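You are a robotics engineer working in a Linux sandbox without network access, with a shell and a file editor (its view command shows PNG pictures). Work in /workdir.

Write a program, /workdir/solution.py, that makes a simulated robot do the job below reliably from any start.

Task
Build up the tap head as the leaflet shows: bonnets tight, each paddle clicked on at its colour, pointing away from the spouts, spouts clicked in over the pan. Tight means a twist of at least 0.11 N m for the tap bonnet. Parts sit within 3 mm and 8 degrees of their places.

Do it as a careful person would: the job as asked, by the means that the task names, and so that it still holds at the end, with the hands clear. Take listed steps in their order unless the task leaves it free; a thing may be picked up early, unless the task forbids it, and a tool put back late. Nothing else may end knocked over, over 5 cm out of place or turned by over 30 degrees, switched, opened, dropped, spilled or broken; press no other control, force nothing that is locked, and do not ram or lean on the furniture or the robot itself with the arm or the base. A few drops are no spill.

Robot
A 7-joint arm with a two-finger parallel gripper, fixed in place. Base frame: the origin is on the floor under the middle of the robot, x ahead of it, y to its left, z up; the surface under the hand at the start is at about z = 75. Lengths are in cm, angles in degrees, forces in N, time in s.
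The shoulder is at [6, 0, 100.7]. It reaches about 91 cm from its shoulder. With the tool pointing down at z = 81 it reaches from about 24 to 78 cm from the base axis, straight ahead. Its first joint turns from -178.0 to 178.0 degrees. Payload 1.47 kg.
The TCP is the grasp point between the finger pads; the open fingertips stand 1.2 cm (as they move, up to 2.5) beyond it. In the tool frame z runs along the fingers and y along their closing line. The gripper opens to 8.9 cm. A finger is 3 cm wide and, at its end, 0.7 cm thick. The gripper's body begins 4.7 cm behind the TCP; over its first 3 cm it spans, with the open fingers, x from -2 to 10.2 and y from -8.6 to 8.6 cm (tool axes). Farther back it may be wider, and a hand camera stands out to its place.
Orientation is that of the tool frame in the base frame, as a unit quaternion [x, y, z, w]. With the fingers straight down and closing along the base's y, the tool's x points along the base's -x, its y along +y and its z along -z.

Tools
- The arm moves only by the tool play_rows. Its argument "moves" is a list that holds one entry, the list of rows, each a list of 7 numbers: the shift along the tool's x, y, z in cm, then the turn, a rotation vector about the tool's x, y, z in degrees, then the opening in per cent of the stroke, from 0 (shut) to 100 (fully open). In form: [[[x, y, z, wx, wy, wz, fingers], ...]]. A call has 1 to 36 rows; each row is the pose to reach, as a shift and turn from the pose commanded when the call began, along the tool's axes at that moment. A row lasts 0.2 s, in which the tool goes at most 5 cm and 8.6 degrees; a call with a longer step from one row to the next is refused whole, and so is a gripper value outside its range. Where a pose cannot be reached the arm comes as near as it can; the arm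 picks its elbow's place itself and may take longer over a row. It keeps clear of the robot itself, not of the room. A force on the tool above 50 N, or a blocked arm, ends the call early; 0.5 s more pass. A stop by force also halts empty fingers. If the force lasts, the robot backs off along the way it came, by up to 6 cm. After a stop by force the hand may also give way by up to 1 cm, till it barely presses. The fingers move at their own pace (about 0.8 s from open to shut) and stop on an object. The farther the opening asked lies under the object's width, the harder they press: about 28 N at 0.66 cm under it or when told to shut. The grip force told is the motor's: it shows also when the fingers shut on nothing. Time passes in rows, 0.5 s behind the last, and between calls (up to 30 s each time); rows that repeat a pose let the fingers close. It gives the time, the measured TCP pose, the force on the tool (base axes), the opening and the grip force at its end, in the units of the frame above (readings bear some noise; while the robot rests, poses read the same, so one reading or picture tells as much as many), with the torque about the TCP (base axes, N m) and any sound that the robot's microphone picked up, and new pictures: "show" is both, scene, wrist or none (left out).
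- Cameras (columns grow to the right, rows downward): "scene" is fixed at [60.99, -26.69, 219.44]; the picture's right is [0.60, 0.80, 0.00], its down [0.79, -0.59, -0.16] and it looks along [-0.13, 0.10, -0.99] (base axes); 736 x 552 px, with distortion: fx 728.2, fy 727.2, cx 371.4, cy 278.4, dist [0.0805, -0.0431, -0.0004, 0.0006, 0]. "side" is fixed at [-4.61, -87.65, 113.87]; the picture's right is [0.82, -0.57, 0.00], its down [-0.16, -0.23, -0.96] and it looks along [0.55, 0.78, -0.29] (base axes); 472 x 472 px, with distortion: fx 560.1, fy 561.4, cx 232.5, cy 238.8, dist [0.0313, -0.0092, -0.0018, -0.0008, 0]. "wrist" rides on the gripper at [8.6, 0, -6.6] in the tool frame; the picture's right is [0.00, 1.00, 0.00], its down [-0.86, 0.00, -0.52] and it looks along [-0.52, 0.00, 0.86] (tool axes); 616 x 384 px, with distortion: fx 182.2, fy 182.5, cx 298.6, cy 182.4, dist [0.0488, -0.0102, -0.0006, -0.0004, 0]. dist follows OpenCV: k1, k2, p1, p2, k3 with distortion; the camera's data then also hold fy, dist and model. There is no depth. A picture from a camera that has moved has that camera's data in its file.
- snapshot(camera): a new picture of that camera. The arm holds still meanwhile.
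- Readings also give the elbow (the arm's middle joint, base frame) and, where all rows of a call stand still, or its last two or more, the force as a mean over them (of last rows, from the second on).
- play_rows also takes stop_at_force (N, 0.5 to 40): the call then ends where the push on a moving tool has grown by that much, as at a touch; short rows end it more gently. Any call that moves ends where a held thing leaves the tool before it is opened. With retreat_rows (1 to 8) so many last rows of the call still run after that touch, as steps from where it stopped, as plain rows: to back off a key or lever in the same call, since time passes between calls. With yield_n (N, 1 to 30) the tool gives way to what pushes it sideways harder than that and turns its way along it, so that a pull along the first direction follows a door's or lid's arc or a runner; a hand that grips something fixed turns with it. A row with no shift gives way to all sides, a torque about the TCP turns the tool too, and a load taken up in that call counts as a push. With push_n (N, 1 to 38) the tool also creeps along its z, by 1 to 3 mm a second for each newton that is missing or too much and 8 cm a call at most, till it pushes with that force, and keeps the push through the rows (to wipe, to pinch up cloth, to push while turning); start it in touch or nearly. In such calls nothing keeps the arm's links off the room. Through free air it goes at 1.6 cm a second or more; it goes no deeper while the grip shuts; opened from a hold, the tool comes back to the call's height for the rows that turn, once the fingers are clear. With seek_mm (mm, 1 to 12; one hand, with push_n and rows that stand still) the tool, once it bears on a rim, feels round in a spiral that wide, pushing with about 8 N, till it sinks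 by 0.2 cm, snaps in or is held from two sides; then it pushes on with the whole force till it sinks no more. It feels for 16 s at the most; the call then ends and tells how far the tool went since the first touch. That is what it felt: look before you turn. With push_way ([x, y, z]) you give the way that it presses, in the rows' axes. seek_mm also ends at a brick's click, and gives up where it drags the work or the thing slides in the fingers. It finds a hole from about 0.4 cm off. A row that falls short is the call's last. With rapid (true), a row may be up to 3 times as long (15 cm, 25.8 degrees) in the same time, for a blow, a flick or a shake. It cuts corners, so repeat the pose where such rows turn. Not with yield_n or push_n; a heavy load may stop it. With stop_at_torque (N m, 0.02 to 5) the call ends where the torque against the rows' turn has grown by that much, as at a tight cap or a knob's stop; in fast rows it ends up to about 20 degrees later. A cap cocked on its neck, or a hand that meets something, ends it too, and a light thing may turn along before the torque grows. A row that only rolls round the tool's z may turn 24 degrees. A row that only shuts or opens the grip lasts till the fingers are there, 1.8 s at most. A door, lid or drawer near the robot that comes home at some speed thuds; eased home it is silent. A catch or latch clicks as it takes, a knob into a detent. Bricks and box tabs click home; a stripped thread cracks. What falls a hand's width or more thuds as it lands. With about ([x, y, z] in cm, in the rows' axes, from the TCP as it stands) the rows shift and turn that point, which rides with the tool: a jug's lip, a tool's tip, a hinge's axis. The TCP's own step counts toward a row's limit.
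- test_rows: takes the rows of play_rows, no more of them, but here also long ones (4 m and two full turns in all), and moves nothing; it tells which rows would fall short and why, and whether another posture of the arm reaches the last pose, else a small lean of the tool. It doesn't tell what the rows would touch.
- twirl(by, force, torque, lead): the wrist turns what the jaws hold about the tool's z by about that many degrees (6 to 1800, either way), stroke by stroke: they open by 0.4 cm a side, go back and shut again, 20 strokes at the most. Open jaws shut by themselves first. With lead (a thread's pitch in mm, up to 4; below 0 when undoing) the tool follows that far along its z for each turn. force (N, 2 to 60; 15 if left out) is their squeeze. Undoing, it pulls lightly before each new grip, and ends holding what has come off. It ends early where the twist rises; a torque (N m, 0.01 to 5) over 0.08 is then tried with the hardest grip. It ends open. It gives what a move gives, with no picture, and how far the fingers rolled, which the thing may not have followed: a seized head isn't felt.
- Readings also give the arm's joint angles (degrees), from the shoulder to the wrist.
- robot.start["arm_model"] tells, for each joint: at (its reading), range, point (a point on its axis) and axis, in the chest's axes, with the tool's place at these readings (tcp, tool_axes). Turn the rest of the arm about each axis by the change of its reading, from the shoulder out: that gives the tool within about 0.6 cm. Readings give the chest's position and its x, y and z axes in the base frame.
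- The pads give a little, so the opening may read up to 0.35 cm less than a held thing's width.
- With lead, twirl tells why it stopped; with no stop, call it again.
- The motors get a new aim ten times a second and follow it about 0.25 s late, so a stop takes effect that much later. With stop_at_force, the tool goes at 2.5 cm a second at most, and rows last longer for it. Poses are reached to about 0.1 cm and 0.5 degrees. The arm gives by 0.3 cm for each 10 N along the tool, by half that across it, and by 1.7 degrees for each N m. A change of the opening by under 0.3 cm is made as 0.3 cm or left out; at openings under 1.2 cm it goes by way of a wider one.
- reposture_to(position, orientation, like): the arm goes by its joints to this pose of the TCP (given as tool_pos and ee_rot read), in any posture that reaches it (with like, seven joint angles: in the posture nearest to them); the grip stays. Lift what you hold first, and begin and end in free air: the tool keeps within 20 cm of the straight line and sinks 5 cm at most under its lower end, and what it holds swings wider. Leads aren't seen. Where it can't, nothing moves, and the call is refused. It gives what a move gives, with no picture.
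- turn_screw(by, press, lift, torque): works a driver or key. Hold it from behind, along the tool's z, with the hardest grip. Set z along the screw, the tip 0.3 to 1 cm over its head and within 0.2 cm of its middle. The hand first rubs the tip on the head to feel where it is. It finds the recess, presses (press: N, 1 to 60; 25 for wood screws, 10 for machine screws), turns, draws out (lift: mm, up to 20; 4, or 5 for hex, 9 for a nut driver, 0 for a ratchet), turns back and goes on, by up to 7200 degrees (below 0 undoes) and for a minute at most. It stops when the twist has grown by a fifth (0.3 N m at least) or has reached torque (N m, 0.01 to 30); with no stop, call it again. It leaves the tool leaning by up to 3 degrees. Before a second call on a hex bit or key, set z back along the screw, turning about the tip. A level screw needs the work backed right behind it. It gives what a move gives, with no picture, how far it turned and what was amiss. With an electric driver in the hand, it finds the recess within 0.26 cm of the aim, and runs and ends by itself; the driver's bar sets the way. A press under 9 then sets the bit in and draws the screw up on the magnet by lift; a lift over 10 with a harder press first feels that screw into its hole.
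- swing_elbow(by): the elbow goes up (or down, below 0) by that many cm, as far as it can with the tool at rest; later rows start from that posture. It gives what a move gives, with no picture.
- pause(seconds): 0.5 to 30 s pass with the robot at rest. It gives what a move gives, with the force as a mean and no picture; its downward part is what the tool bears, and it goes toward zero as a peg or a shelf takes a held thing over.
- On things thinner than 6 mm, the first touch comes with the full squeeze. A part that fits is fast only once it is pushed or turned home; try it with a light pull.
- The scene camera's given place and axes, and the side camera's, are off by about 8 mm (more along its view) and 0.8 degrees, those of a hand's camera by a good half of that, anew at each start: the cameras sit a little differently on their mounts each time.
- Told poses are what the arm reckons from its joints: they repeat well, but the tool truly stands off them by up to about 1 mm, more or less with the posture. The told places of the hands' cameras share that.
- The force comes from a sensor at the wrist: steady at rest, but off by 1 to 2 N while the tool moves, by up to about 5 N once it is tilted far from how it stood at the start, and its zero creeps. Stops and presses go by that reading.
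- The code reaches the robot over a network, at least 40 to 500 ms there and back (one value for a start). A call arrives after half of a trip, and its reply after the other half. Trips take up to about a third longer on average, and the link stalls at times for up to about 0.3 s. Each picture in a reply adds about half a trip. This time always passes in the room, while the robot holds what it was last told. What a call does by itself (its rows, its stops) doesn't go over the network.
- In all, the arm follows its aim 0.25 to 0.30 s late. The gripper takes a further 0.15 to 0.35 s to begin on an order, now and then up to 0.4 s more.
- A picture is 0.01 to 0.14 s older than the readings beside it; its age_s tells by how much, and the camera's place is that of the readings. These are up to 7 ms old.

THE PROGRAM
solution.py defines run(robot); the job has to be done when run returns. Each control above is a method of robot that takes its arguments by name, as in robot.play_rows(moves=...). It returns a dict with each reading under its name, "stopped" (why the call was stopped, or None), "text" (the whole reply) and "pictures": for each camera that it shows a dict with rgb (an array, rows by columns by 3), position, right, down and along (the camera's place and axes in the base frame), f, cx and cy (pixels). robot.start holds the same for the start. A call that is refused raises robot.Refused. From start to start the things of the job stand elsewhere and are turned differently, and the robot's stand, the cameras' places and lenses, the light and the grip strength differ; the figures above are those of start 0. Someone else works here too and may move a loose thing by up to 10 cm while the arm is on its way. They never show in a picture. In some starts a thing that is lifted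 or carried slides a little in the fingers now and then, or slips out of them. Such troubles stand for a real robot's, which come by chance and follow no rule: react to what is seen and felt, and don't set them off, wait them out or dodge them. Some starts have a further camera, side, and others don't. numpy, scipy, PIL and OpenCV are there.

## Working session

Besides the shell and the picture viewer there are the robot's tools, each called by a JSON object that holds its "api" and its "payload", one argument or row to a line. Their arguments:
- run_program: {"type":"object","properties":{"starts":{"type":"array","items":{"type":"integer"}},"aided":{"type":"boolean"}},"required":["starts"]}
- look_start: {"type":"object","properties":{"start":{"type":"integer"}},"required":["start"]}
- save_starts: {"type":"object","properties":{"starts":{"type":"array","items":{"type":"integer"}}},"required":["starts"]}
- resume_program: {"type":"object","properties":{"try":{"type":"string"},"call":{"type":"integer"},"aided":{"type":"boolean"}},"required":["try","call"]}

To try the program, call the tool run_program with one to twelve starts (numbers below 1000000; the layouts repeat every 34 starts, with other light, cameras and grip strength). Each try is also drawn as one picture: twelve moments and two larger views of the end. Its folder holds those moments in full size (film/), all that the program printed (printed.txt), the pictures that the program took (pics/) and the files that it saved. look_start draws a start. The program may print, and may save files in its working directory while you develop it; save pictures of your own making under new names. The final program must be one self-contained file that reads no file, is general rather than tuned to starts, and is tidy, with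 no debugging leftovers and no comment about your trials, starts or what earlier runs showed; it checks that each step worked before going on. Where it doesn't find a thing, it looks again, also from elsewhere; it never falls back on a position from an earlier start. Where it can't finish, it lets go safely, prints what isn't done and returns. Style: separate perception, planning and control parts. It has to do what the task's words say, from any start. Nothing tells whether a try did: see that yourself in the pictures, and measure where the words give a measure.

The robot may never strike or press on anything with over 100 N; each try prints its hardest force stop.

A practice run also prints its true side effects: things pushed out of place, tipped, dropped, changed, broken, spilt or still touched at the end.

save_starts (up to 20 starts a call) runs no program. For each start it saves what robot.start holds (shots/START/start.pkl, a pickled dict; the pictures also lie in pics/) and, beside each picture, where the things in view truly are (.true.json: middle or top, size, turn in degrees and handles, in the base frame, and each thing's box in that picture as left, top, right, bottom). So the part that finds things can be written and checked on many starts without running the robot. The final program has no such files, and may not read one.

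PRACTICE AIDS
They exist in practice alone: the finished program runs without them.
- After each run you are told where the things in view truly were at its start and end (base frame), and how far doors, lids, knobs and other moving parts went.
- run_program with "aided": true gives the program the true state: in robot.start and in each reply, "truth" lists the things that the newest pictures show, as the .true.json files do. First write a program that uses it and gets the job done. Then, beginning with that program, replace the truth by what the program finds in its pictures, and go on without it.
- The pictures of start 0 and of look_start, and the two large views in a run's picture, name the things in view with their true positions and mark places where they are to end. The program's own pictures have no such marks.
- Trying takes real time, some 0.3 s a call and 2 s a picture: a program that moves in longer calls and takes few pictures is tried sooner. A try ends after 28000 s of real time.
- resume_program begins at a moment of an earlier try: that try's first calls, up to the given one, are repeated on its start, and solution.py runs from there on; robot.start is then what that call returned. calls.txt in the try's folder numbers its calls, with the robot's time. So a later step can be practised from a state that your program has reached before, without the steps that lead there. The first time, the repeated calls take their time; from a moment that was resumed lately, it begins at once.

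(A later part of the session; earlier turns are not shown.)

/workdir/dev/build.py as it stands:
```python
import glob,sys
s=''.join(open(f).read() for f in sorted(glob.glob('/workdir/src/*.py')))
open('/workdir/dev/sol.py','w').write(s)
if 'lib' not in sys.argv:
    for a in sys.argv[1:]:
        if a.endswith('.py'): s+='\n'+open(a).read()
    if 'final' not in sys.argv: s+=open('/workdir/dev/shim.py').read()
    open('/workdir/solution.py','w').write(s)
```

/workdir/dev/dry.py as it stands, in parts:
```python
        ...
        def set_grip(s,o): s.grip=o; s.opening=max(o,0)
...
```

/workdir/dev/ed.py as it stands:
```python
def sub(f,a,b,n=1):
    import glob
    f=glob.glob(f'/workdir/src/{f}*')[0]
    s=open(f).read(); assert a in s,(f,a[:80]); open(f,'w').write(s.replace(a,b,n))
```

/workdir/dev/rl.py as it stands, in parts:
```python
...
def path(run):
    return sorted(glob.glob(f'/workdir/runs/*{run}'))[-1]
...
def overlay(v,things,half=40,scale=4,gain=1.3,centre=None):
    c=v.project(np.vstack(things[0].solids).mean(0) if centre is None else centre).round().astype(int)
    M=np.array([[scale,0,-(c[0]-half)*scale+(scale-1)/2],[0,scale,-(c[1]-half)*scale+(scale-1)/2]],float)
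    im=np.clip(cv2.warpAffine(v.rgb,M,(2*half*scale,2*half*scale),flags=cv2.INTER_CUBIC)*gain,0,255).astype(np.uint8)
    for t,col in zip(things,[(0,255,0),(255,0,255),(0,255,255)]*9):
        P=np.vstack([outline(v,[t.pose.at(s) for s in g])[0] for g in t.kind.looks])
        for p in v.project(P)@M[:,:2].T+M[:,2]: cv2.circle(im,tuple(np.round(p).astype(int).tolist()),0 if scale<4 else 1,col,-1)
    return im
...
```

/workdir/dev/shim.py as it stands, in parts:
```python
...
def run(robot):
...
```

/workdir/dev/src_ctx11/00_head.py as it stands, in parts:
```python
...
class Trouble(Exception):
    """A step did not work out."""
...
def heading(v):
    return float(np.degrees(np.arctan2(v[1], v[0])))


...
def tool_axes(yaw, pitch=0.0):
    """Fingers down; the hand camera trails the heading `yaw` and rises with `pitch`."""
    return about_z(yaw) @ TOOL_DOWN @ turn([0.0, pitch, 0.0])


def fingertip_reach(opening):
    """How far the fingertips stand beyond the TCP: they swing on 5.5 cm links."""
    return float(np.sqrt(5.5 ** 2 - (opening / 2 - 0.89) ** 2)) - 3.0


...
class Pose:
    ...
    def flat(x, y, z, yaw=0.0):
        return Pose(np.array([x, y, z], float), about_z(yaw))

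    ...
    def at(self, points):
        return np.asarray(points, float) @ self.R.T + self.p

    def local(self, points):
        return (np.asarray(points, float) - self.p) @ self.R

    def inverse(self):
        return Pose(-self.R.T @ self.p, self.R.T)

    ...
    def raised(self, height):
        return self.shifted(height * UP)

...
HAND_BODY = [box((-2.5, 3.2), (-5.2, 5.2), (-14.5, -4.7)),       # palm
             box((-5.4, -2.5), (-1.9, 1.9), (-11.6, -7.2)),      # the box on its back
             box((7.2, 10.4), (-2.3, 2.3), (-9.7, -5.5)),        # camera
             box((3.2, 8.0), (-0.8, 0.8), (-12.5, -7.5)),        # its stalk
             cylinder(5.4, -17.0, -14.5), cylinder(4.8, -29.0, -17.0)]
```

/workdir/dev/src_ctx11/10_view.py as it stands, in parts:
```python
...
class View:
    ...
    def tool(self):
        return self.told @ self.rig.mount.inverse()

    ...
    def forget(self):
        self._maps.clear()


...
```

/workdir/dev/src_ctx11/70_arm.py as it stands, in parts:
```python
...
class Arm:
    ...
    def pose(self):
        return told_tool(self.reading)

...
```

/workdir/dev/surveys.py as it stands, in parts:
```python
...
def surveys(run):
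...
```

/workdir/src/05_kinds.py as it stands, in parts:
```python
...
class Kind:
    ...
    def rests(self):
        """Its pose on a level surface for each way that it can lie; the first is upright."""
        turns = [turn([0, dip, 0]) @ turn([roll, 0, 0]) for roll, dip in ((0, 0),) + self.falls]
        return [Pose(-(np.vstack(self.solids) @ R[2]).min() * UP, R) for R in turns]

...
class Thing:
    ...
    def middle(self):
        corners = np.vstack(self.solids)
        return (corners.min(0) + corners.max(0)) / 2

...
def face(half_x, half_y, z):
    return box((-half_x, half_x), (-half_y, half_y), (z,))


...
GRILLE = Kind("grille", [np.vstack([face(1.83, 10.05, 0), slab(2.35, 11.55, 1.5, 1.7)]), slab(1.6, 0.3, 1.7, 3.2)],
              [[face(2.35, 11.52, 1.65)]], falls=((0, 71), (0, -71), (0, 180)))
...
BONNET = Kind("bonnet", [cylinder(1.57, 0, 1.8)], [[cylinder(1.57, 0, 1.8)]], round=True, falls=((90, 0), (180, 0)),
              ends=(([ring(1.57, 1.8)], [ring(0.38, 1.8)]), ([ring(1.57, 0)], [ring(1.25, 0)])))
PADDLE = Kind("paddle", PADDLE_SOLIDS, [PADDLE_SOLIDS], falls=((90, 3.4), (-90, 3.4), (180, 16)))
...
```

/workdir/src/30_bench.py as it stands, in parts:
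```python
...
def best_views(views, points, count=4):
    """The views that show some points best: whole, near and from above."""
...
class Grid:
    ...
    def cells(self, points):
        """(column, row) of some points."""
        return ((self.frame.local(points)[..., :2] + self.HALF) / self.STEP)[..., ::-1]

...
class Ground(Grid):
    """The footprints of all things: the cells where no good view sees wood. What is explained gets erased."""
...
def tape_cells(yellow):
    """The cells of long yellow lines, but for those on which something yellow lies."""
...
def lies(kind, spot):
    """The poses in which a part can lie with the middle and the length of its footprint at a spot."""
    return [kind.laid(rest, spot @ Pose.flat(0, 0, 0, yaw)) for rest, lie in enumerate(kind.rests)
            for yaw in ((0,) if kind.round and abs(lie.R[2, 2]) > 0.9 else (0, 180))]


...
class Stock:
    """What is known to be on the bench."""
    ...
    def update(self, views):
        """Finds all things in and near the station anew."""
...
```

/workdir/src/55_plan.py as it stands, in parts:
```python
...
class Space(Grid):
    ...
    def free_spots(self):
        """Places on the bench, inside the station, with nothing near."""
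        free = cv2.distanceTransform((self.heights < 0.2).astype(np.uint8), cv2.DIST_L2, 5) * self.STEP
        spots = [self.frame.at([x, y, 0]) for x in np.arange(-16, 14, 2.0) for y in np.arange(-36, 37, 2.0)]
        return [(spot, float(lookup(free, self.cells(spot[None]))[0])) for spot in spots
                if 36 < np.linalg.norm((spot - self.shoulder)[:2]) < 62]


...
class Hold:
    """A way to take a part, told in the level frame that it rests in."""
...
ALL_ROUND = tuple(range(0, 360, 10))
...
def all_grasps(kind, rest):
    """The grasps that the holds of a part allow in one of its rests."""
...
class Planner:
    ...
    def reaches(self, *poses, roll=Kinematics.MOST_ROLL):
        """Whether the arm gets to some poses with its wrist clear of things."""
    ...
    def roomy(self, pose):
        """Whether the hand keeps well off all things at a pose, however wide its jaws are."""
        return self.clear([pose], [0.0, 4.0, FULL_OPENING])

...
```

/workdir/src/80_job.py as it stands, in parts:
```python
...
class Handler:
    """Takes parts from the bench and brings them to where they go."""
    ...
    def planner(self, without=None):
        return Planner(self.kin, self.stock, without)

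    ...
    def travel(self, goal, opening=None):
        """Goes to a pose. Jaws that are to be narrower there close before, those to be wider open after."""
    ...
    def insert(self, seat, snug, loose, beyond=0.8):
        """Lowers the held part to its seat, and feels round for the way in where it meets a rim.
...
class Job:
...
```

```bash
cd /workdir && wc -l /tmp/traces_before.txt; tail -4 /tmp/traces_before.txt; python dev/build.py lib; sed -i 's/Pool(4)/Pool(2)/; s/^if __name__==.__main__.:/&\n    cv2.setNumThreads(1)/' dev/traces.py; grep -E "grille|bonnet" /tmp/traces_before.txt | cut -c1-100; echo; (time ONLY=bonnet OMP_NUM_THREADS=1 OPENBLAS_NUM_THREADS=1 dev/py dev/traces.py 026_start172 026_start174 034_start216 034_start219 034_start222 034_start220) 2>&1 | cut -c1-100
```

```text
232 /tmp/traces_before.txt

real	18m57.060s
user	36m16.153s
sys	0m59.068s
166 0087 grille   err [0.2 0.5 0.3] tilt 23/6 sup 0.28 bottom 0.3 61s
166 0122 grille   err [ 0.   0.2 -0.5] tilt 6/6 sup 0.35 bottom -0.0 42s
166 0156 grille   err [ 0.   0.2 -0.5] tilt 8/6 sup 0.36 bottom -0.1 48s
172 0087 grille   err [ 0.3 -0.  -0. ] tilt 16/19 sup 0.46 bottom 0.1 65s
172 0124 grille   err [ 0.3 -0.  -0. ] tilt 16/19 sup 0.47 bottom 0.1 61s
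172 0393 bonnet   err [-0.   0.1  0. ] tilt 0/0 sup 0.64 bottom 0.0 11s
172 0470 bonnet   err [ 0. -0.  0.] tilt 0/0 sup 0.61 bottom 0.0 11s
172 0547 bonnet   err [-0.1  0.   0. ] tilt 0/0 sup 0.59 bottom -0.0 11s
174 0366 bonnet   err [-0.  -0.1  0. ] tilt 0/0 sup 0.48 bottom 0.0 13s
175 0135 grille   err [ 0.5 -0.6  1.2] tilt 0/1 sup 0.27 bottom 1.3 12s
175 0199 grille   err [ 0.  -0.2  0.5] tilt 2/0 sup 0.34 bottom 0.4 9s
175 0207 grille   err [ 1.1 -1.6  2.2] tilt 1/0 sup 0.30 bottom 2.1 12s
175 0267 grille   err [-0.8  0.8  1.7] tilt 0/0 sup 0.24 bottom 1.7 10s
175 0275 grille   err [-1.7  1.1  2.3] tilt 0/0 sup 0.29 bottom 2.3 11s
175 0283 grille   err [-1.6  1.2  1.7] tilt 0/0 sup 0.24 bottom 1.7 10s
182 0091 grille   err [-0.4 -0.1 -0.3] tilt 19/21 sup 0.34 bottom 0.0 46s
183 0084 grille   err [-2.1  9.5  0.5] tilt 15/0 sup 0.16 bottom 0.0 10s
185 0138 grille   err [-0.  -0.1  1.7] tilt 0/0 sup 0.24 bottom 1.7 10s
210 0106 grille   err [ 2.4 -0.3  0. ] tilt 0/0 sup 0.16 bottom 0.0 8s
211 0164 grille   err [-0.3  0.4  0.2] tilt 8/6 sup 0.34 bottom 0.1 44s
216 0387 bonnet   err [0.  0.2 0. ] tilt 0/0 sup 0.57 bottom 0.0 12s
217 0105 grille   err [-0.1  0.   0. ] tilt 0/180 sup 0.46 bottom 0.0 48s
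217 0159 grille   err [0.  0.2 1.7] tilt 0/180 sup 0.27 bottom 1.7 8s
217 0210 grille   err [-1.6  1.7  2.8] tilt 1/180 sup 0.26 bottom 2.7 7s
217 0261 grille   err [-0.3  0.6  1.7] tilt 0/180 sup 0.29 bottom 1.7 8s
217 0312 grille   err [-1.   1.1  2.9] tilt 2/180 sup 0.32 bottom 2.7 9s
219 0429 bonnet   err [-0.1 -0.   0. ] tilt 0/180 sup 0.48 bottom 0.0 12s
220 0529 bonnet   err [ 0.  0. -0.] tilt 90/90 sup 0.38 bottom 0.3 11s
220 0569 bonnet   err [-0.1 -0.  -0. ] tilt 90/90 sup 0.41 bottom 0.4 13s
220 0609 bonnet   err [0.  0.1 0.1] tilt 90/90 sup 0.43 bottom 0.6 12s
220 0650 bonnet   err [ 0.1  0.1 -0. ] tilt 90/90 sup 0.48 bottom 0.5 11s
220 0690 bonnet   err [0.  0.1 0.1] tilt 90/90 sup 0.47 bottom 0.6 12s
220 0764 bonnet   err [-0.   0.1  0.1] tilt 90/90 sup 0.49 bottom 0.6 11s
220 0805 bonnet   err [0.  0.1 0.1] tilt 90/90 sup 0.46 bottom 0.6 13s
220 0845 bonnet   err [0.1 0.  0.1] tilt 90/90 sup 0.52 bottom 0.6 9s
220 0885 bonnet   err [-0.   0.   0.1] tilt 90/90 sup 0.45 bottom 0.6 13s
220 0926 bonnet   err [0.  0.1 0.1] tilt 90/90 sup 0.47 bottom 0.6 13s
221 0094 grille   err [-0.3 -0.1  0. ] tilt 0/180 sup 0.42 bottom 0.0 49s
221 0146 grille   err [ 1.4 -0.5  1.6] tilt 0/180 sup 0.28 bottom 1.6 9s
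221 0197 grille   err [-1.6  1.   2. ] tilt 1/180 sup 0.29 bottom 1.8 10s
221 0248 grille   err [ 0.2 -0.3  1.6] tilt 0/180 sup 0.31 bottom 1.6 10s
221 0299 grille   err [-1.2  1.   2.5] tilt 0/180 sup 0.33 bottom 2.5 8s
222 0432 bonnet   err [-0. -0.  0.] tilt 0/180 sup 0.40 bottom 0.0 6s
222 0477 bonnet   err [-0.  0.  0.] tilt 0/180 sup 0.38 bottom 0.0 5s
222 0522 bonnet   err [-0.  0.  0.] tilt 0/180 sup 0.35 bottom 0.0 7s
222 0633 bonnet   err [-0.  0.  0.] tilt 0/180 sup 0.40 bottom -0.0 4s

/workdir/dev/traces.py:14: RuntimeWarning: invalid value encountered in arccos
  tilt=found and round(float(np.degrees(np.arccos(min(1,found.pose.R[2,2])))))
172 0393 bonnet   err [-0.   0.1  0. ] tilt 0/0 sup 0.64 bottom 0.0 4s
172 0470 bonnet   err [ 0. -0.  0.] tilt 0/0 sup 0.61 bottom 0.0 6s
172 0547 bonnet   err [-0.1  0.   0. ] tilt 0/0 sup 0.59 bottom -0.0 5s
174 0366 bonnet   err [-0.  -0.1  0. ] tilt 0/0 sup 0.48 bottom 0.0 7s
216 0387 bonnet   err [0.  0.2 0. ] tilt 0/0 sup 0.57 bottom 0.0 6s
multiprocessing.pool.RemoteTraceback: 
"""
Traceback (most recent call last):
  File "/workdir/dev/traces.py", line 14, in one
    tilt=found and round(float(np.degrees(np.arccos(min(1,found.pose.R[2,2])))))
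                   ~~~~~^^^^^^^^^^^^^^^^^^^^^^^^^^^^^^^^^^^^^^^^^^^^^^^^^^^^^^^^
ValueError: cannot convert float NaN to integer
"""

The above exception was the direct cause of the following exception:

Traceback (most recent call last):
  File "/workdir/dev/traces.py", line 22, in <module>
    for o in Pool(2).imap(one,runs): print('\n'.join(o)) if o else 0
             ~~~~~~~~~~~~^^^^^^^^^^
ValueError: cannot convert float NaN to integer

real	0m22.231s
user	0m40.746s
sys	0m1.594s
```

```bash
cd /workdir && sed -i 's/min(1,found.pose.R\[2,2\])/np.clip(found.pose.R[2,2],-1,1)/' dev/traces.py dev/shim.py; grep -n arccos dev/shim.py src/*.py | cut -c1-200; cat dev/py; export OMP_NUM_THREADS=1 OPENBLAS_NUM_THREADS=1; (time ONLY=bonnet dev/py dev/traces.py 034_start219 034_start222 034_start220; ONLY=paddle dev/py dev/traces.py 034_start218 034_start223 ) 2>&1 | cut -c1-100; grep paddle /tmp/traces_before.txt | grep -E "^(218|223)"
```

```text
dev/shim.py:45:    print('  traced', part.name, part.middle.round(), '->', found and (found.middle.round(1), round(float(np.degrees(np.arccos(min(1, found.pose.R[2, 2]))))), round(found.support, 2)), 
#!/bin/bash
cd /workdir; PYTHONPATH=$PYTHONPATH:/workdir/dev exec python "$@"
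219 0429 bonnet   err [-0.1 -0.   0. ] tilt 180/180 sup 0.50 bottom -0.0 5s
222 0432 bonnet   err [-0. -0.  0.] tilt 180/180 sup 0.41 bottom -0.0 5s
222 0477 bonnet   err [-0.  0. -0.] tilt 180/180 sup 0.39 bottom -0.0 5s
222 0522 bonnet   err [-0. -0. -0.] tilt 180/180 sup 0.36 bottom -0.0 5s
222 0633 bonnet   err [-0.  0.  0.] tilt 180/180 sup 0.41 bottom -0.0 6s
220 0529 bonnet   err [ 0.  0. -0.] tilt 90/90 sup 0.38 bottom 0.3 4s
220 0569 bonnet   err [-0.1 -0.  -0. ] tilt 90/90 sup 0.41 bottom 0.4 5s
220 0609 bonnet   err [0.  0.  0.1] tilt 90/90 sup 0.46 bottom 0.6 5s
220 0650 bonnet   err [ 0.   0.1 -0. ] tilt 90/90 sup 0.49 bottom 0.5 5s
220 0690 bonnet   err [0.  0.1 0.1] tilt 90/90 sup 0.49 bottom 0.6 5s
220 0764 bonnet   err [-0.   0.   0.1] tilt 90/90 sup 0.48 bottom 0.6 6s
220 0805 bonnet   err [0.  0.1 0.1] tilt 90/90 sup 0.47 bottom 0.6 6s
220 0845 bonnet   err [0.  0.  0.1] tilt 90/90 sup 0.53 bottom 0.6 5s
220 0885 bonnet   err [-0.   0.   0.1] tilt 90/90 sup 0.46 bottom 0.6 8s
220 0926 bonnet   err [0.1 0.1 0.1] tilt 90/90 sup 0.47 bottom 0.6 7s

real	1m2.987s
user	1m20.812s
sys	0m3.376s
218 0581 red paddle err [-0.4 -0.1 -0.1] tilt 70/89 sup 0.74 bottom -0.2 5s
218 0626 red paddle err [-0.  -0.2  0.1] tilt 88/89 sup 0.68 bottom 0.3 7s
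218 0771 yellow paddle err [-0.  -0.1  0.1] tilt 90/90 sup 0.74 bottom 0.3 5s
218 0848 yellow paddle err [-0.1 -0.2  0.5] tilt 164/164 sup 0.75 bottom 1.1 5s
218 0882 yellow paddle err [-0.  -0.2  0.5] tilt 164/164 sup 0.70 bottom 1.1 6s
218 0917 yellow paddle err [-0.  -0.2  0.5] tilt 164/164 sup 0.77 bottom 1.1 5s
218 0952 yellow paddle err [-0.1 -0.2  0.5] tilt 164/164 sup 0.74 bottom 1.1 5s
223 0799 blue paddle err [-0.1  0.1  0.5] tilt 164/164 sup 0.77 bottom 1.1 6s
223 0882 blue paddle err [-0.1 -0.1  0.5] tilt 164/164 sup 0.80 bottom 1.1 5s
218 0581 red paddle err [-0.1 -0.1 -0.1] tilt 90/89 sup 0.62 bottom -0.1 13s
218 0626 red paddle err [-0.  -0.2  0.1] tilt 88/89 sup 0.68 bottom 0.3 16s
218 0771 yellow paddle err [-0.4  0.3 -0.1] tilt 0/90 sup 0.59 bottom 0.3 11s
218 0848 yellow paddle err [-0.1 -0.2  0.5] tilt 164/164 sup 0.75 bottom 1.1 13s
218 0882 yellow paddle err [-0.  -0.2  0.5] tilt 164/164 sup 0.70 bottom 1.1 12s
218 0917 yellow paddle err [-0.  -0.2  0.5] tilt 164/164 sup 0.77 bottom 1.1 12s
218 0952 yellow paddle err [-0.1 -0.2  0.5] tilt 164/164 sup 0.74 bottom 1.1 12s
```

```bash
cd /workdir && sed -i 's/min(1, found.pose.R\[2, 2\])/np.clip(found.pose.R[2, 2], -1, 1)/' dev/shim.py; sed -i 's|PYTHONPATH=|OMP_NUM_THREADS=1 OPENBLAS_NUM_THREADS=1 PYTHONPATH=|' dev/py; cat runs/0[23]*/out.txt | grep -E "seen bonnet" | awk '{printf "%.2f\n", int($4*20)/20}' | sort | uniq -c | tr -s ' ' | tr '\n' ';'; echo; ls /tmp/stock_*_0.pkl | wc -l; cat > dev/t_a.py <<'E'
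from surveys import *
from multiprocessing import Pool
def chk(run):
  out=[]
  for k,g,head,rig,T,fixed,kin in surveys(run):
    if k>0 and not run.startswith('034'): break
    if run.startswith('034') and k not in KS.get(run,()): continue
    st=Stock(head,fixed); st.update(g)
    tr={(t['name'],tuple(t['centre'])):t for v in g for t in v.truth or []}.values()
    o=[]
    for h in st.loose:
        if h.kind in (BONNET,PADDLE):
            t=min([t for t in tr if h.kind.name in t['name']],key=lambda t:np.linalg.norm(h.middle-t['centre']),default=None)
            d=np.linalg.norm(h.middle-t['centre']) if t else 9
            if d>.7 or not h.upright or t['tilt']>5: o.append(f"{h.name} rest{h.rest} {h.support:.2f} {head.pose.local(h.middle).round().astype(int)[:2]} d{d:.1f} tilt{t and t['tilt']}")
    out.append(f"{run} {k} n={sum(h.kind is BONNET for h in st.loose)},{sum(h.kind is PADDLE for h in st.loose)} "+' | '.join(o))
    for v in g: v.forget()
  return out
KS={'034_start220':(4,5,6),'034_start222':(4,5,6),'034_start219':(4,)}
if __name__=='__main__':
    cv2.setNumThreads(1)
    runs=[os.path.basename(p) for a in ('030','032','033','028') for p in sorted(glob.glob(f'/workdir/runs/{a}*'))]+list(KS)
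    with Pool(2,maxtasksperchild=1) as p:
        for r in p.imap(chk,runs): print('\n'.join(r),flush=True)
E
time dev/py dev/t_a.py 2>&1 | cut -c1-200
```

```text
 1 0.00; 2 0.05; 3 0.40; 37 0.45; 105 0.50; 90 0.55; 62 0.60; 89 0.65; 45 0.70; 9 0.75; 2 0.80;
74
030_start200 0 n=3,3 
030_start201 0 n=3,3 
030_start202 0 n=3,4 yellow paddle rest2 0.56 [ 24 -44] d20.6 tilt0
030_start203 0 n=3,3 
030_start204 0 n=3,3 
030_start205 0 n=3,3 
030_start206 0 n=3,3 
030_start207 0 n=3,3 
032_start107 0 n=3,4 yellow paddle rest2 0.51 [ 22 -44] d24.2 tilt0
032_start116 0 n=3,3 
032_start158 0 n=3,3 
032_start186 0 n=3,3 
032_start188 0 n=3,3 
032_start189 0 n=3,3 
032_start210 0 n=3,4 yellow paddle rest2 0.54 [ 23 -44] d21.5 tilt0
032_start211 0 n=3,3 
033_start139 0 n=3,3 
033_start153 0 n=3,3 
033_start175 0 n=3,4 yellow paddle rest2 0.50 [ 22 -44] d24.1 tilt0
033_start183 0 n=3,3 
033_start185 0 n=3,3 
033_start210 0 n=3,4 yellow paddle rest2 0.53 [ 23 -44] d21.5 tilt0
033_start214 0 n=3,4 yellow paddle rest2 0.53 [ 22 -44] d19.0 tilt0
033_start215 0 n=3,3 
028_start186 0 n=3,3 
028_start187 0 n=3,4 yellow paddle rest2 0.53 [ 21 -44] d17.3 tilt0
028_start188 0 n=3,3 
028_start189 0 n=3,3 
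028_start190 0 n=3,4 yellow paddle rest2 0.56 [ 24 -44] d22.4 tilt0
028_start191 0 n=3,4 yellow paddle rest2 0.53 [ 22 -44] d26.6 tilt0
028_start192 0 n=3,3 
028_start193 0 n=3,3 
034_start220 4 n=3,3 
034_start220 5 n=3,3 
034_start220 6 n=2,3 bonnet rest1 0.49 [ 0 27] d0.1 tilt90
034_start222 4 n=3,3 
034_start222 5 n=2,3 
034_start222 6 n=2,3 
034_start219 4 n=2,3 bonnet rest2 0.50 [ 0 29] d0.0 tilt180
real	2m42.991s
user	5m5.695s
sys	0m9.904s
```

```bash
cd /workdir && cat > dev/t_a.py <<'E'
from surveys import *
out=[]
for run in ('030_start202','032_start210'):
  for k,g,head,rig,T,fixed,kin in surveys(run):
    st=Stock(head,fixed); st.update(g)
    h=[h for h in st.loose if h.kind is PADDLE and not h.upright][0]
    G=Ground(g,head); c=G.cells(h.middle).round().astype(int)
    cr=lambda m: cv2.resize(np.dstack([m[max(c[1]-30,0):c[1]+30,c[0]-30:c[0]+30].astype(np.float32)*255]*3),(320,320),interpolation=0).astype(np.uint8)
    out.append(np.hstack([overlay(v,[h]) for v in (best_views(g,h.middle[None])*2)[:2]]+[cr(G.colour['yellow']),cr(G.solid)]))
    break
cv2.imwrite('v/a.png',np.vstack(out)[...,::-1])
E
dev/py dev/t_a.py
```

```text
(no output)
```

View /workdir/v/a.png

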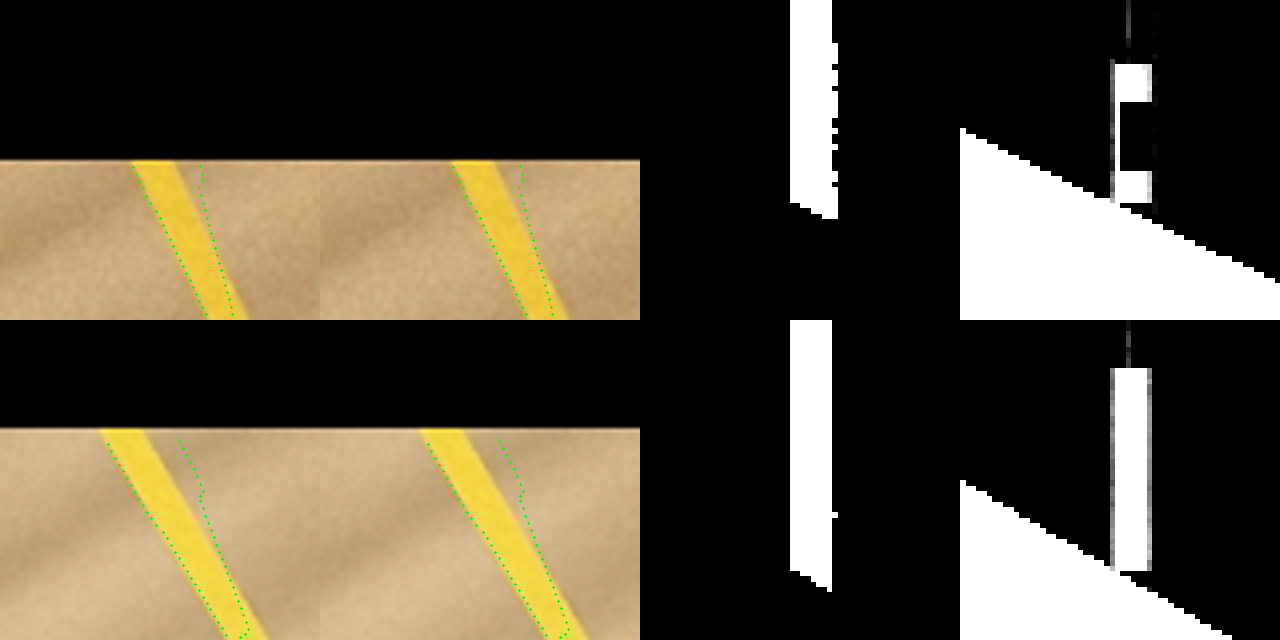

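```bash
cd /workdir && cat > /tmp/e.py <<'E'
import sys; sys.path.insert(0,'/workdir/dev')
from ed import sub
sub('30','''def tape_cells(yellow):
    """The cells of long yellow lines, but for those on which something yellow lies."""''','''def tape_cells(yellow, seen_once):
    """The cells of long yellow lines, but for those on which something yellow lies. Where seen once, a line strays."""''')
sub('30','''    beside = cv2.morphologyEx(yellow''','''    lines |= cv2.dilate(lines, np.ones((21, 13), np.uint8)) * seen_once
    beside = cv2.morphologyEx(yellow''')
sub('30','''~tape_cells(self.colour["yellow"] & (self.solid > 0.3))''','''~tape_cells(self.colour["yellow"] & (self.solid > 0.3), ~self.usable[1])''')
sub('80','BONNET: 0.36,','BONNET: 0.3,')
E
python /tmp/e.py; python dev/build.py lib; cat > dev/t_b.py <<'E'
from surveys import *
for run in ('030_start202','032_start210','033_start175','028_start191','028_start187'):
  for k,g,head,rig,T,fixed,kin in surveys(run):
    st=Stock(head,fixed); st.update(g); print(run,[(h.colour,h.rest) for h in st.loose if h.kind is PADDLE]); break
E
dev/py dev/t_b.py; time dev/py dev/stuck.py 6 bonnet grille
```

```text
030_start202 [('red', 0), ('yellow', 0), ('blue', 0)]
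032_start210 [('red', 0), ('yellow', 0), ('blue', 0)]
033_start175 [('red', 0), ('yellow', 0), ('blue', 0)]
028_start191 [('red', 0), ('yellow', 0), ('blue', 0)]
028_start187 [('red', 0), ('yellow', 0), ('blue', 0)]
bonnet {'head': {'ok': 10}, 'head/on': {'ok': 11}, 'near': {'nogoal': 28, 'ok': 15}, 'near/on': {'ok': 2}}
   [('near', 'g', 7, 24, 1, 2), ('near', 'g', -8, 30, 1, 2), ('near', 'g', 12, 34, 1, 2), ('near', 'g', -9, 41, 1, 2), ('near', 'g', -15, 38, 1, 2), ('near', 'g', -10, 37, 1, 2), ('near', 'g', -16, 34, 1, 2), ('near', 'g', 12, 24, 1, 2), ('near', 'g', -11, 32, 1, 2), ('near', 'g', -17, 29, 1, 2), ('near', 'g', 14, 20, 1, 2), ('near', 'g', -13, 44, 1, 2), ('near', 'g', -19, 41, 1, 2), ('near', 'g', 10, 36, 1, 2)]
grille {'head': {'ok': 4}, 'head/on': {'ok': 7}, 'near': {'ok': 51, 'nogoal': 2, 'nograsp': 2}}
   [('near', 'g', -27, -9, 2, 3), ('near', 'g', -25, -9, 2, 3), ('near', 'g', -26, -14, 2, 2), ('near', 'g', -23, -15, 2, 2)]
real	0m42.927s
user	1m17.245s
sys	0m1.002s
```

```bash
cd /workdir && cat > /tmp/e.py <<'E'
import sys; sys.path.insert(0,'/workdir/dev')
from ed import sub
sub('55','Hold(3.14, 1.0, (0.3, 0.8), ALL_ROUND, (-16, -22), (-0.3,), tip_to=70)','Hold(3.14, 1.0, (0.45, 1.0), ALL_ROUND, (-24,), (-0.3,), tip_to=64)')
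sub('55','(-28,), tip_to=70)','(-28,), tip_to=67)')
E
python /tmp/e.py; python dev/build.py lib; time dev/py dev/stuck.py 6 bonnet grille; cat > dev/t_b.py <<'E'
from rl import *
for kind in (GRILLE,BONNET):
  for rest in range(1,len(kind.rests)):
    seen=set()
    for g in all_grasps(kind,rest):
        if g.hold in seen: continue
        seen.add(g.hold)
        lie=kind.rests[rest]; T=lie@g.tool; w=g.hold.width
        tips=face(1.5,0,fingertip_reach(w))
        left=Thing(kind,Pose(np.zeros(3),g.rest)); L=left.pose.raised(-left.bottom)@g.tool
        print(kind.name,rest,w,'tips own',g.tool.at(tips)[::2].round(2).tolist(),'h',T.at(tips)[:,2].min().round(2),'-> rest',left.rest,'tilt',np.degrees(np.arccos(np.clip(g.rest[2,2],-1,1))).round(),'h',L.at(tips)[:,2].min().round(2),'body',L.at(np.vstack(HAND_BODY))[:,2].min().round(2), T.at(np.vstack(HAND_BODY))[:,2].min().round(2))
E
dev/py dev/t_b.py
```

```text
bonnet {'head': {'ok': 10}, 'head/on': {'ok': 11}, 'near': {'ok': 43}, 'near/on': {'ok': 2}}
   []
grille {'head': {'ok': 4}, 'head/on': {'ok': 7}, 'near': {'ok': 51, 'nogoal': 2, 'nograsp': 2}}
   [('near', 'g', -27, -9, 2, 3), ('near', 'g', -25, -9, 2, 3), ('near', 'g', -26, -14, 2, 2), ('near', 'g', -23, -15, 2, 2)]
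grille 1 0.6 tips own [[1.49, 0.0, 2.43], [-1.48, 0.0, 1.96]] h 1.12 -> rest 0 tilt 5.0 h 2.24 body 9.28 2.22
grille 1 0.6 tips own [[1.05, 0.0, 5.09], [0.07, 0.0, 2.26]] h 2.4 -> rest 1 tilt 71.0 h 2.4 body 9.57 9.57
grille 2 0.6 tips own [[-1.49, 0.0, 2.43], [1.48, -0.0, 1.96]] h 1.12 -> rest 0 tilt 5.0 h 2.24 body 9.28 2.22
grille 2 0.6 tips own [[-1.05, 0.0, 5.09], [-0.07, -0.0, 2.26]] h 2.4 -> rest 2 tilt 71.0 h 2.4 body 9.57 9.57
grille 3 0.4 tips own [[-1.32, 0.0, -0.08], [1.32, 0.0, 1.33]] h 1.87 -> rest 2 tilt 85.0 h 0.88 body 1.07 4.72
grille 3 0.4 tips own [[-1.5, 0.0, 1.3], [1.5, 0.0, 1.3]] h 1.9 -> rest 3 tilt 180.0 h 1.9 body 9.06 9.06
bonnet 1 3.14 tips own [[0.0, -0.97, 0.1], [-0.0, -0.97, 3.1]] h 0.6 -> rest 0 tilt 28.0 h 0.37 body 1.46 7.76
bonnet 1 3.14 tips own [[0.0, -0.97, -0.6], [-0.0, -0.97, 2.4]] h 0.6 -> rest 1 tilt 90.0 h 0.6 body 7.76 7.76
bonnet 1 1.8 tips own [[1.5, -0.77, 0.9], [-1.5, -0.77, 0.9]] h 0.8 -> rest 1 tilt 90.0 h 0.8 body 8.0 8.0
bonnet 2 3.14 tips own [[1.1, -0.0, 0.42], [-1.64, -0.0, 1.64]] h 0.16 -> rest 2 tilt 92.0 h 0.52 body 1.25 3.81
bonnet 2 3.14 tips own [[1.5, -0.0, 1.4], [-1.5, -0.0, 1.4]] h 0.4 -> rest 2 tilt 180.0 h 0.4 body 7.56 7.56
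real	0m13.293s
user	0m22.573s
sys	0m0.791s
```

```bash
cd /workdir && cat > /tmp/e.py <<'E'
import sys; sys.path.insert(0,'/workdir/dev')
from ed import sub
sub('05','''    @property
    def rest(self):
        """Which of its kind's rests it is nearest to."""
        return int(np.argmax([rest.R[2] @ self.pose.R[2] for rest in self.kind.rests]))
''','''    @property
    def unrolled(self):
        """Its pose; a round one is turned about its axis as it is in its kind's rests."""
        return self.pose @ Pose.flat(0, 0, 0, heading(self.pose.R[2]) - 90) if self.kind.round else self.pose

    @property
    def rest(self):
        """Which of its kind's rests it is nearest to."""
        return int(np.argmax([rest.R[2] @ self.unrolled.R[2] for rest in self.kind.rests]))
''')
sub('05','(self.pose @ self.kind.rests[self.rest].inverse()).yaw','(self.unrolled @ self.kind.rests[self.rest].inverse()).yaw')
sub('33','''    if kind.round:
        best.pose = best.pose @ Pose.flat(0, 0, 0, heading(best.pose.R[2]) - 90)
    return best
''','''    return replace(best, pose=best.unrolled)
''')
E
python /tmp/e.py; python dev/build.py lib; dev/py dev/stuck.py 6 bonnet; dev/py dev/t_b.py | tail -2; cat dev/only.py; cat dev/shim.py; cat dev/build.py
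```

```text
bonnet {'head': {'ok': 10}, 'head/on': {'ok': 11}, 'near': {'ok': 44}, 'near/on': {'ok': 1}}
   []
bonnet 2 3.14 tips own [[1.1, -0.0, 0.42], [-1.64, -0.0, 1.64]] h 0.16 -> rest 1 tilt 92.0 h 0.52 body 1.25 3.81
bonnet 2 3.14 tips own [[1.5, -0.0, 1.4], [-1.5, -0.0, 1.4]] h 0.4 -> rest 2 tilt 180.0 h 0.4 body 7.56 7.56

# ---- dev: only some steps, going on after failures ----
_ONLY = ('pocket', 'the pan', 'the grille', 'the spout')
_ODDS.update(pan=0, grille=0, spout=1.0)
def _do_some(self):
    self.begin(); bad = []
    for what, step in self.steps():
        if any(word in what for word in _ONLY) and not (bad and 'clicking' in what and bad[-1].split('the ')[-1] in what):
            if not self.persist(what, step):
                bad.append(what)
                with suppress(Trouble): self.hands.free_the_hand()
    self.stand_clear(); print('FAILED', bad) if bad else print('all done')
Job.do_all = _do_some


# ---- development recorder (not part of the final program) ----
import pickle as _pickle, time as _time, traceback as _tb, sys as _sys
class _Recorder:
    def __init__(self, robot):
        self._r = robot; self.start = robot.start; self.Refused = robot.Refused
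        self.log = [("start", {}, self._pack(robot.start), "")]
    def _pack(self, r):
        r = dict(r)
        r["pictures"] = {c: {**p, "rgb": cv2.imencode(".png", np.asarray(p["rgb"]))[1]} for c, p in (r.get("pictures") or {}).items()}
        return r
    def __getattr__(self, name):
        def call(**kw):
            r = getattr(self._r, name)(**kw)
            where = ">".join(f.name for f in _tb.extract_stack()[:-1] if f.filename.endswith("solution.py"))
            self.log.append((name, kw, self._pack(r), where))
            return r
        return call
_run = run
def run(robot):
    rec = _Recorder(robot); t = _time.time()
    import builtins, io
    lines = []; real = builtins.print
    def quiet(*a, **k):
        s = io.StringIO(); real(*a, file=s, **k); lines.append(f"[{len(rec.log)-1}] " + s.getvalue())
    builtins.print = quiet
    try:
        _run(rec)
    except SystemExit:
        pass
    finally:
        builtins.print = real
        _pickle.dump(rec.log, open("log.pkl", "wb")); open("out.txt", "w").write("".join(lines))
        print("real", round(_time.time() - t), "cpu", round(_time.process_time()), "|", lines[-1][:200] if lines else "")
def DEV_dump(hands, part, views, changes, found):
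    th = lambda t: t and (t.kind.name, t.pose.p, t.pose.R, t.colour, t.support)
    rec = hands.arm.robot; n = len(rec.log) - 1; rig = hands.arm.rig
    snaps = [i for i, e in enumerate(rec.log) if e[0] == 'snapshot'][-len(views):] if views else []
    olds = [(o.told.p, o.told.R, np.asarray(o.picture)) for o in hands.retaken[-4:]]
    _pickle.dump(dict(part=th(part), snaps=snaps, changes=[(255 * c).astype(np.uint8) for c in changes], found=th(found), olds=olds,
                      things=[th(t) for t in hands.stock.things], rig=[rig.error.p, rig.error.R, rig.mount.p, rig.mount.R, rig.wood, rig.white]), open(f'trace_{n:04d}.pkl', 'wb'))
    T = [t for i in snaps for t in rec.log[i][2].get('truth') or [] if part.kind.name in t['name'] and part.colour in t['name']]
    t = min(T, key=lambda t: np.linalg.norm(t['centre'] - (found or part).middle), default=None)
    print('  traced', part.name, part.middle.round(), '->', found and (found.middle.round(1), round(float(np.degrees(np.arccos(np.clip(found.pose.R[2, 2], -1, 1))))), round(found.support, 2)), 'true', t and (t['centre'], t['tilt']))
import glob,sys
s=''.join(open(f).read() for f in sorted(glob.glob('/workdir/src/*.py')))
open('/workdir/dev/sol.py','w').write(s)
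if 'lib' not in sys.argv:
    for a in sys.argv[1:]:
        if a.endswith('.py'): s+='\n'+open(a).read()
    if 'final' not in sys.argv: s+=open('/workdir/dev/shim.py').read()
    open('/workdir/solution.py','w').write(s)
```

```bash
cd /workdir && cat > dev/tumble.py <<'E'

# ---- dev: tumbling drops, to test the recovery of overturned parts ----
_TUMBLE = ('grille', 'bonnet'); _rng = None
_carry = Handler.carry
def _dropping(self, pose, height):
    global _rng
    _rng = _rng or np.random.default_rng(int(1e4 * abs(self.stock.head.pose.p[0] * 977)) % 99991)
    if pose.p[2] > 75.4 and not self.arm.job.failures and self.part.kind.name in _TUMBLE:
        P = self.planner(); spots = sorted(P.space.free_spots(), key=lambda e: -e[1] - 3 * _rng.random() + 20 * (abs(self.stock.head.pose.local(e[0])[1]) > 30))
        for spot, _ in spots[:30]:
            for yaw in _rng.permutation([180, 140, 220, 90, 270]):
                goal = Pose(spot + [0, 0, _rng.uniform(10, 14)], tool_axes(heading(spot - self.kin.shoulder) + yaw, _rng.uniform(65, 85)))
                if P.reaches(goal) and P.roomy(goal):
                    self.travel(goal); self.arm.set_grip(self.arm.opening + 3); self.arm.set_grip(self.arm.grip)
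                    self.holding = lambda: (self.__dict__.pop('holding'), False)[1]
                    raise Trouble(f'INJECTED drop at {self.stock.head.pose.local(self.arm.pose.p).round()}')
    return _carry(self, pose, height)
Handler.carry = _dropping
_init = Job.__init__
def _init2(self, robot): _init(self, robot); self.arm.job = self
Job.__init__ = _init2
Job.TRIES = 6
_ODDS = {}
E
sed -i "s/^_ONLY = .*/_ONLY = ('pocket', 'the pan', 'fitting the grille', 'the bonnet')/" dev/only.py; python dev/build.py dev/tumble.py dev/only.py; time dev/py dev/dry.py 2>&1 | tail -8 | cut -c1-200
```

```text
Traceback (most recent call last):
  File "/workdir/dev/dry.py", line 71, in <module>
    for r in p.imap(dry,[f'/tmp/stock_{a}_0.pkl' for a in sys.argv[1:]] or [fs[k] for k in sorted(fs)]):
             ~~~~~~^^^^^^^^^^^^^^^^^^^^^^^^^^^^^^^^^^^^^^^^^^^^^^^^^^^^^^^^^^^^^^^^^^^^^^^^^^^^^^^^^^^^
AttributeError: 'A' object has no attribute 'stretched'
real	0m3.732s
user	0m6.407s
sys	0m0.321s
```

```bash
cd /workdir && grep -n "class A" -A14 dev/dry.py | cut -c1-220; cat src/70_arm.py
```

```text
21:    class A:
22-        kinematics=kin; rig=Rig(mount); opening=FULL_OPENING; grip=FULL_OPENING; aim=home; reading={"grip_force":20,'joint angles':[0]*7,'stopped':'twist'}; sounds=[]; gripping=True
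23-        pose=property(lambda s:s.aim); wrist=property(lambda s:180-kin.polar(s.aim)[5])
24-        def follow(s,p,speed=0): s.aim=p[-1]; s.opening=s.grip
25-        def move(s,g,speed=0): s.aim=g
26-        def feel(s,g,*a): s.aim=g; return False
27-        def set_grip(s,o): s.grip=o; s.opening=max(o,0)
28-        def look(s): return type("V",(),dict(forget=lambda s:0))()
29-        tangled=False
30-        def untangle(s): pass
31-        def load(s): return 0
32-        def spiral_in(s,g,r): s.aim=g
33-        def press(s,*a,**k): pass
34-        def roll(s,*a,**k): return 200
35-        def twirl(s,*a,**k): return 880
# =============================================================================
# Control: the arm
# =============================================================================

class Arm:
    """Turns poses in the base frame into calls of the robot, and keeps track of what it was told."""

    def __init__(self, robot):
        self.robot = robot
        self.reading = robot.start
        self.kinematics = Kinematics(robot.start)
        self.aim = told_tool(robot.start)
        self.grip = FULL_OPENING
        self.mounts = [self.aim.inverse() @ told_camera(robot.start["pictures"]["wrist"])]
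        self.rig = Rig(self.mounts[0])
        self.sounds = []

    @property
    def pose(self):
        return told_tool(self.reading)

    @property
    def opening(self):
        return self.reading["opening"]

    @property
    def wrist(self):
        return self.reading["joint angles"][6]

    @property
    def stretched(self):
        return self.reading["joint angles"][3] < 30

    @property
    def tangled(self):
        """Whether the posture has wandered far from the one with the elbow on top."""
        first, second, third = self.reading["joint angles"][:3]
        return abs(third) > 70 or second < -70 or abs(wrap(first - self.kinematics.polar(self.pose)[1])) > 80

    @property
    def gripping(self):
        """Whether something keeps the jaws from closing as far as they were told."""
        return self.opening > self.grip + 0.15

    def call(self, control, **arguments):
        """Any control that gives readings. True if it ran to its end."""
        try:
            self.reading = getattr(self.robot, control)(**arguments)
        except self.robot.Refused as refusal:
            raise Trouble(f"{control} was refused: {refusal}") from None
        self.aim = self.pose
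        self.sounds += [text for text in self.reading["text"].splitlines() if text.startswith("heard")]
        return not self.reading["stopped"]

    def look(self):
        """A picture. Its told place is steadier than the readings, so the aim is taken from it."""
        view = View(self.robot.snapshot(camera="wrist")["pictures"]["wrist"], self.opening, self.rig)
        self.mounts.append(self.pose.inverse() @ view.told)
        self.rig.mount = Pose(np.median([mount.p for mount in self.mounts], 0),
                              Rotation.from_matrix([mount.R for mount in self.mounts]).mean().as_matrix())
        self.aim = view.tool
        return view

    def row(self, pose):
        relative = self.aim.inverse() @ pose
        return np.r_[relative.p, turn_vector(relative.R), np.clip(100 * self.grip / FULL_OPENING, 0, 100)]

    def play(self, poses, **options):
        """One call of play_rows. True if it ran to its end."""
        whole = self.call("play_rows", moves=[[self.row(pose).tolist() for pose in poses]], **options)
        if whole and not {"push_n", "yield_n"} & set(options):
            self.aim = poses[-1]
        return whole

    def follow(self, poses, speed=4.6):
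        """Runs through a path in free air in few calls; a pose given twice is a corner to be met."""
        path = list(poses)
        while path:
            if len(path) > 6:
                self.raise_elbow()
            rows, last = [], np.zeros(6)
            while path and len(rows) < 35 and np.linalg.norm(last[3:]) < 150:
                pose = path.pop(0)
                while path and path[0] is not pose and (not rows or rows[-1] is not pose):
                    step = self.row(path[0])[:6] - last
                    if np.linalg.norm(step[:3]) > speed or np.linalg.norm(step[3:]) > 8.0:
                        break
                    pose = path.pop(0)
                rows.append(pose)
                last = self.row(pose)[:6]
            if not self.play(rows + rows[-1:] * (not path)):
                raise Trouble("the arm was stopped: " + str(self.reading["stopped"]))
            off = self.aim.inverse() @ self.pose
            if np.linalg.norm(off.p) > 0.3 or np.linalg.norm(turn_vector(off.R)) > 0.8:
                self.aim = self.pose
                if np.linalg.norm(off.p) > 1.5 or np.linalg.norm(turn_vector(off.R)) > 5:
                    raise Trouble("the arm fell short of a pose")

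    def move(self, goal, speed=4.6):
        self.follow(line(self.aim, goal, min(speed, 2.0) / 1.01), speed)

    def fly(self, goal, height):
        """Up to a height that clears everything, round to the goal and down to it."""
        start, above = (self.kinematics.drawn_in(pose.at_height(max(height, pose.p[2]))) for pose in (self.aim, goal))
        self.follow(cornered(line(self.aim, start), self.kinematics.sweep([start, above], self.wrist), line(above, goal)))

    def feel(self, goal, step=0.15, force=3.0):
        """Creeps to a pose. True if it met something on the way."""
        poses = line(self.aim, goal, step)
        return not all(self.play(poses[k:k + 36], stop_at_force=force) for k in range(0, len(poses), 36))

    def spiral_in(self, goal, radius):
        """Closes in on a pose in level circles, unless something resists."""
        turns = [goal.shifted(about_z(45 * k)[:, 0] * radius * min(1.0, 2 - k / 8)) for k in range(16 if radius else 0)]
        if not self.play(turns + [goal] * 2, stop_at_force=7):
            self.feel(goal)

    def load(self):
        """How hard the tool is pulled down while it rests."""
        aim = self.aim
        self.call("pause", seconds=1.0)
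        self.aim = aim
        return -self.reading.get("mean force", self.reading["ft_force"])[2]

        self.grip = float(np.clip(opening, 0.0, FULL_OPENING))
        self.play([self.aim] * 3)

    def press(self, force, rows=4, **options):
        """Pushes straight down with a force."""
        self.play([self.aim] * rows, push_n=force, push_way=(self.aim.R.T @ -UP).tolist(), **options)

    def ease_off(self):
        """Takes a push back while giving way sideways, so that the arm has no spring left in it."""
        self.press(1, rows=10, yield_n=2)

    def roll(self, angle, step, **options):
        """Turns the tool round its own axis. Gives how far it got."""
        before, count = self.wrist, int(np.ceil(abs(angle) / step))
        rows = [[0, 0, 0, 0, 0, angle * k / count, self.row(self.aim)[6]] for k in range(1, count + 1)]
        start = self.pose
        self.call("play_rows", moves=[rows], **options)
        turned = heading((start.inverse() @ self.pose).R[:, 0])
        return turned + 360 * round((self.wrist - before - turned) / 360)

    def twirl(self, angle, lead, torque):
        """Screws what lies between the jaws, and leaves them open. Gives how far the fingers rolled."""
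        self.call("twirl", by=angle, force=20, torque=torque, lead=lead)
        self.grip = self.opening
        return self.reading.get("fingers rolled", angle)

    def raise_elbow(self):
        """Brings the elbow back on top once it has wandered, so that no joint nears its end."""
        if abs(self.reading["joint angles"][2]) > 40:
            aim = self.aim
            self.call("swing_elbow", by=25)
            self.aim = aim

    def reposture(self, goal):
        """Goes by the joints to a pose high in the air, in the posture that the plans count on."""
        angles = self.kinematics.solve(goal)
        self.call("reposture_to", position=goal.p.tolist(), orientation=Rotation.from_matrix(goal.R).as_quat().tolist(),
                  like=angles.tolist())

    def untangle(self):
        """Brings a tangled arm back into its usual posture.

        It goes to where the upper arm can stand upright, since there the shoulder unwinds with the tool nearly still.
        """
        for _ in range(5 if self.tangled else 0):
            goal = self.kinematics.aloft(48.0, self.kinematics.polar(self.pose)[1])
            with suppress(Trouble):
                self.fly(goal, BENCH_Z + 27)
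            with suppress(Trouble):
                self.call("swing_elbow", by=25)
                if self.pose.p[2] > BENCH_Z + 24:
                    return self.reposture(goal)
```

```bash
cd /workdir && sed -i 's/^        tangled=False/        tangled=False; stretched=False/' dev/dry.py; time dev/py dev/dry.py 2>&1 | tail -8 | cut -c1-200
```

```text
[30, 31] missing
022_start141 L5 (stage blue paddle[15, -20])
018_start112 L10 (stage spring[-3, 31]1)
018_start113 L11 (stage spring[-15, 11]1) | (stage spring[-22, 16]1)
028_start187 L17 (stage yellow paddle[1, -31])
028_start189 L19 (stage spring[-9, 31]1)
017_start92 L24 (stage spring[-15, -8]1) | (stage spring[-20, 4]1)
017_start96 L28 (stage spring[-7, 15]1) | (stage spring[-20, 14]1)
real	2m54.615s
user	5m40.139s
sys	0m1.215s
```

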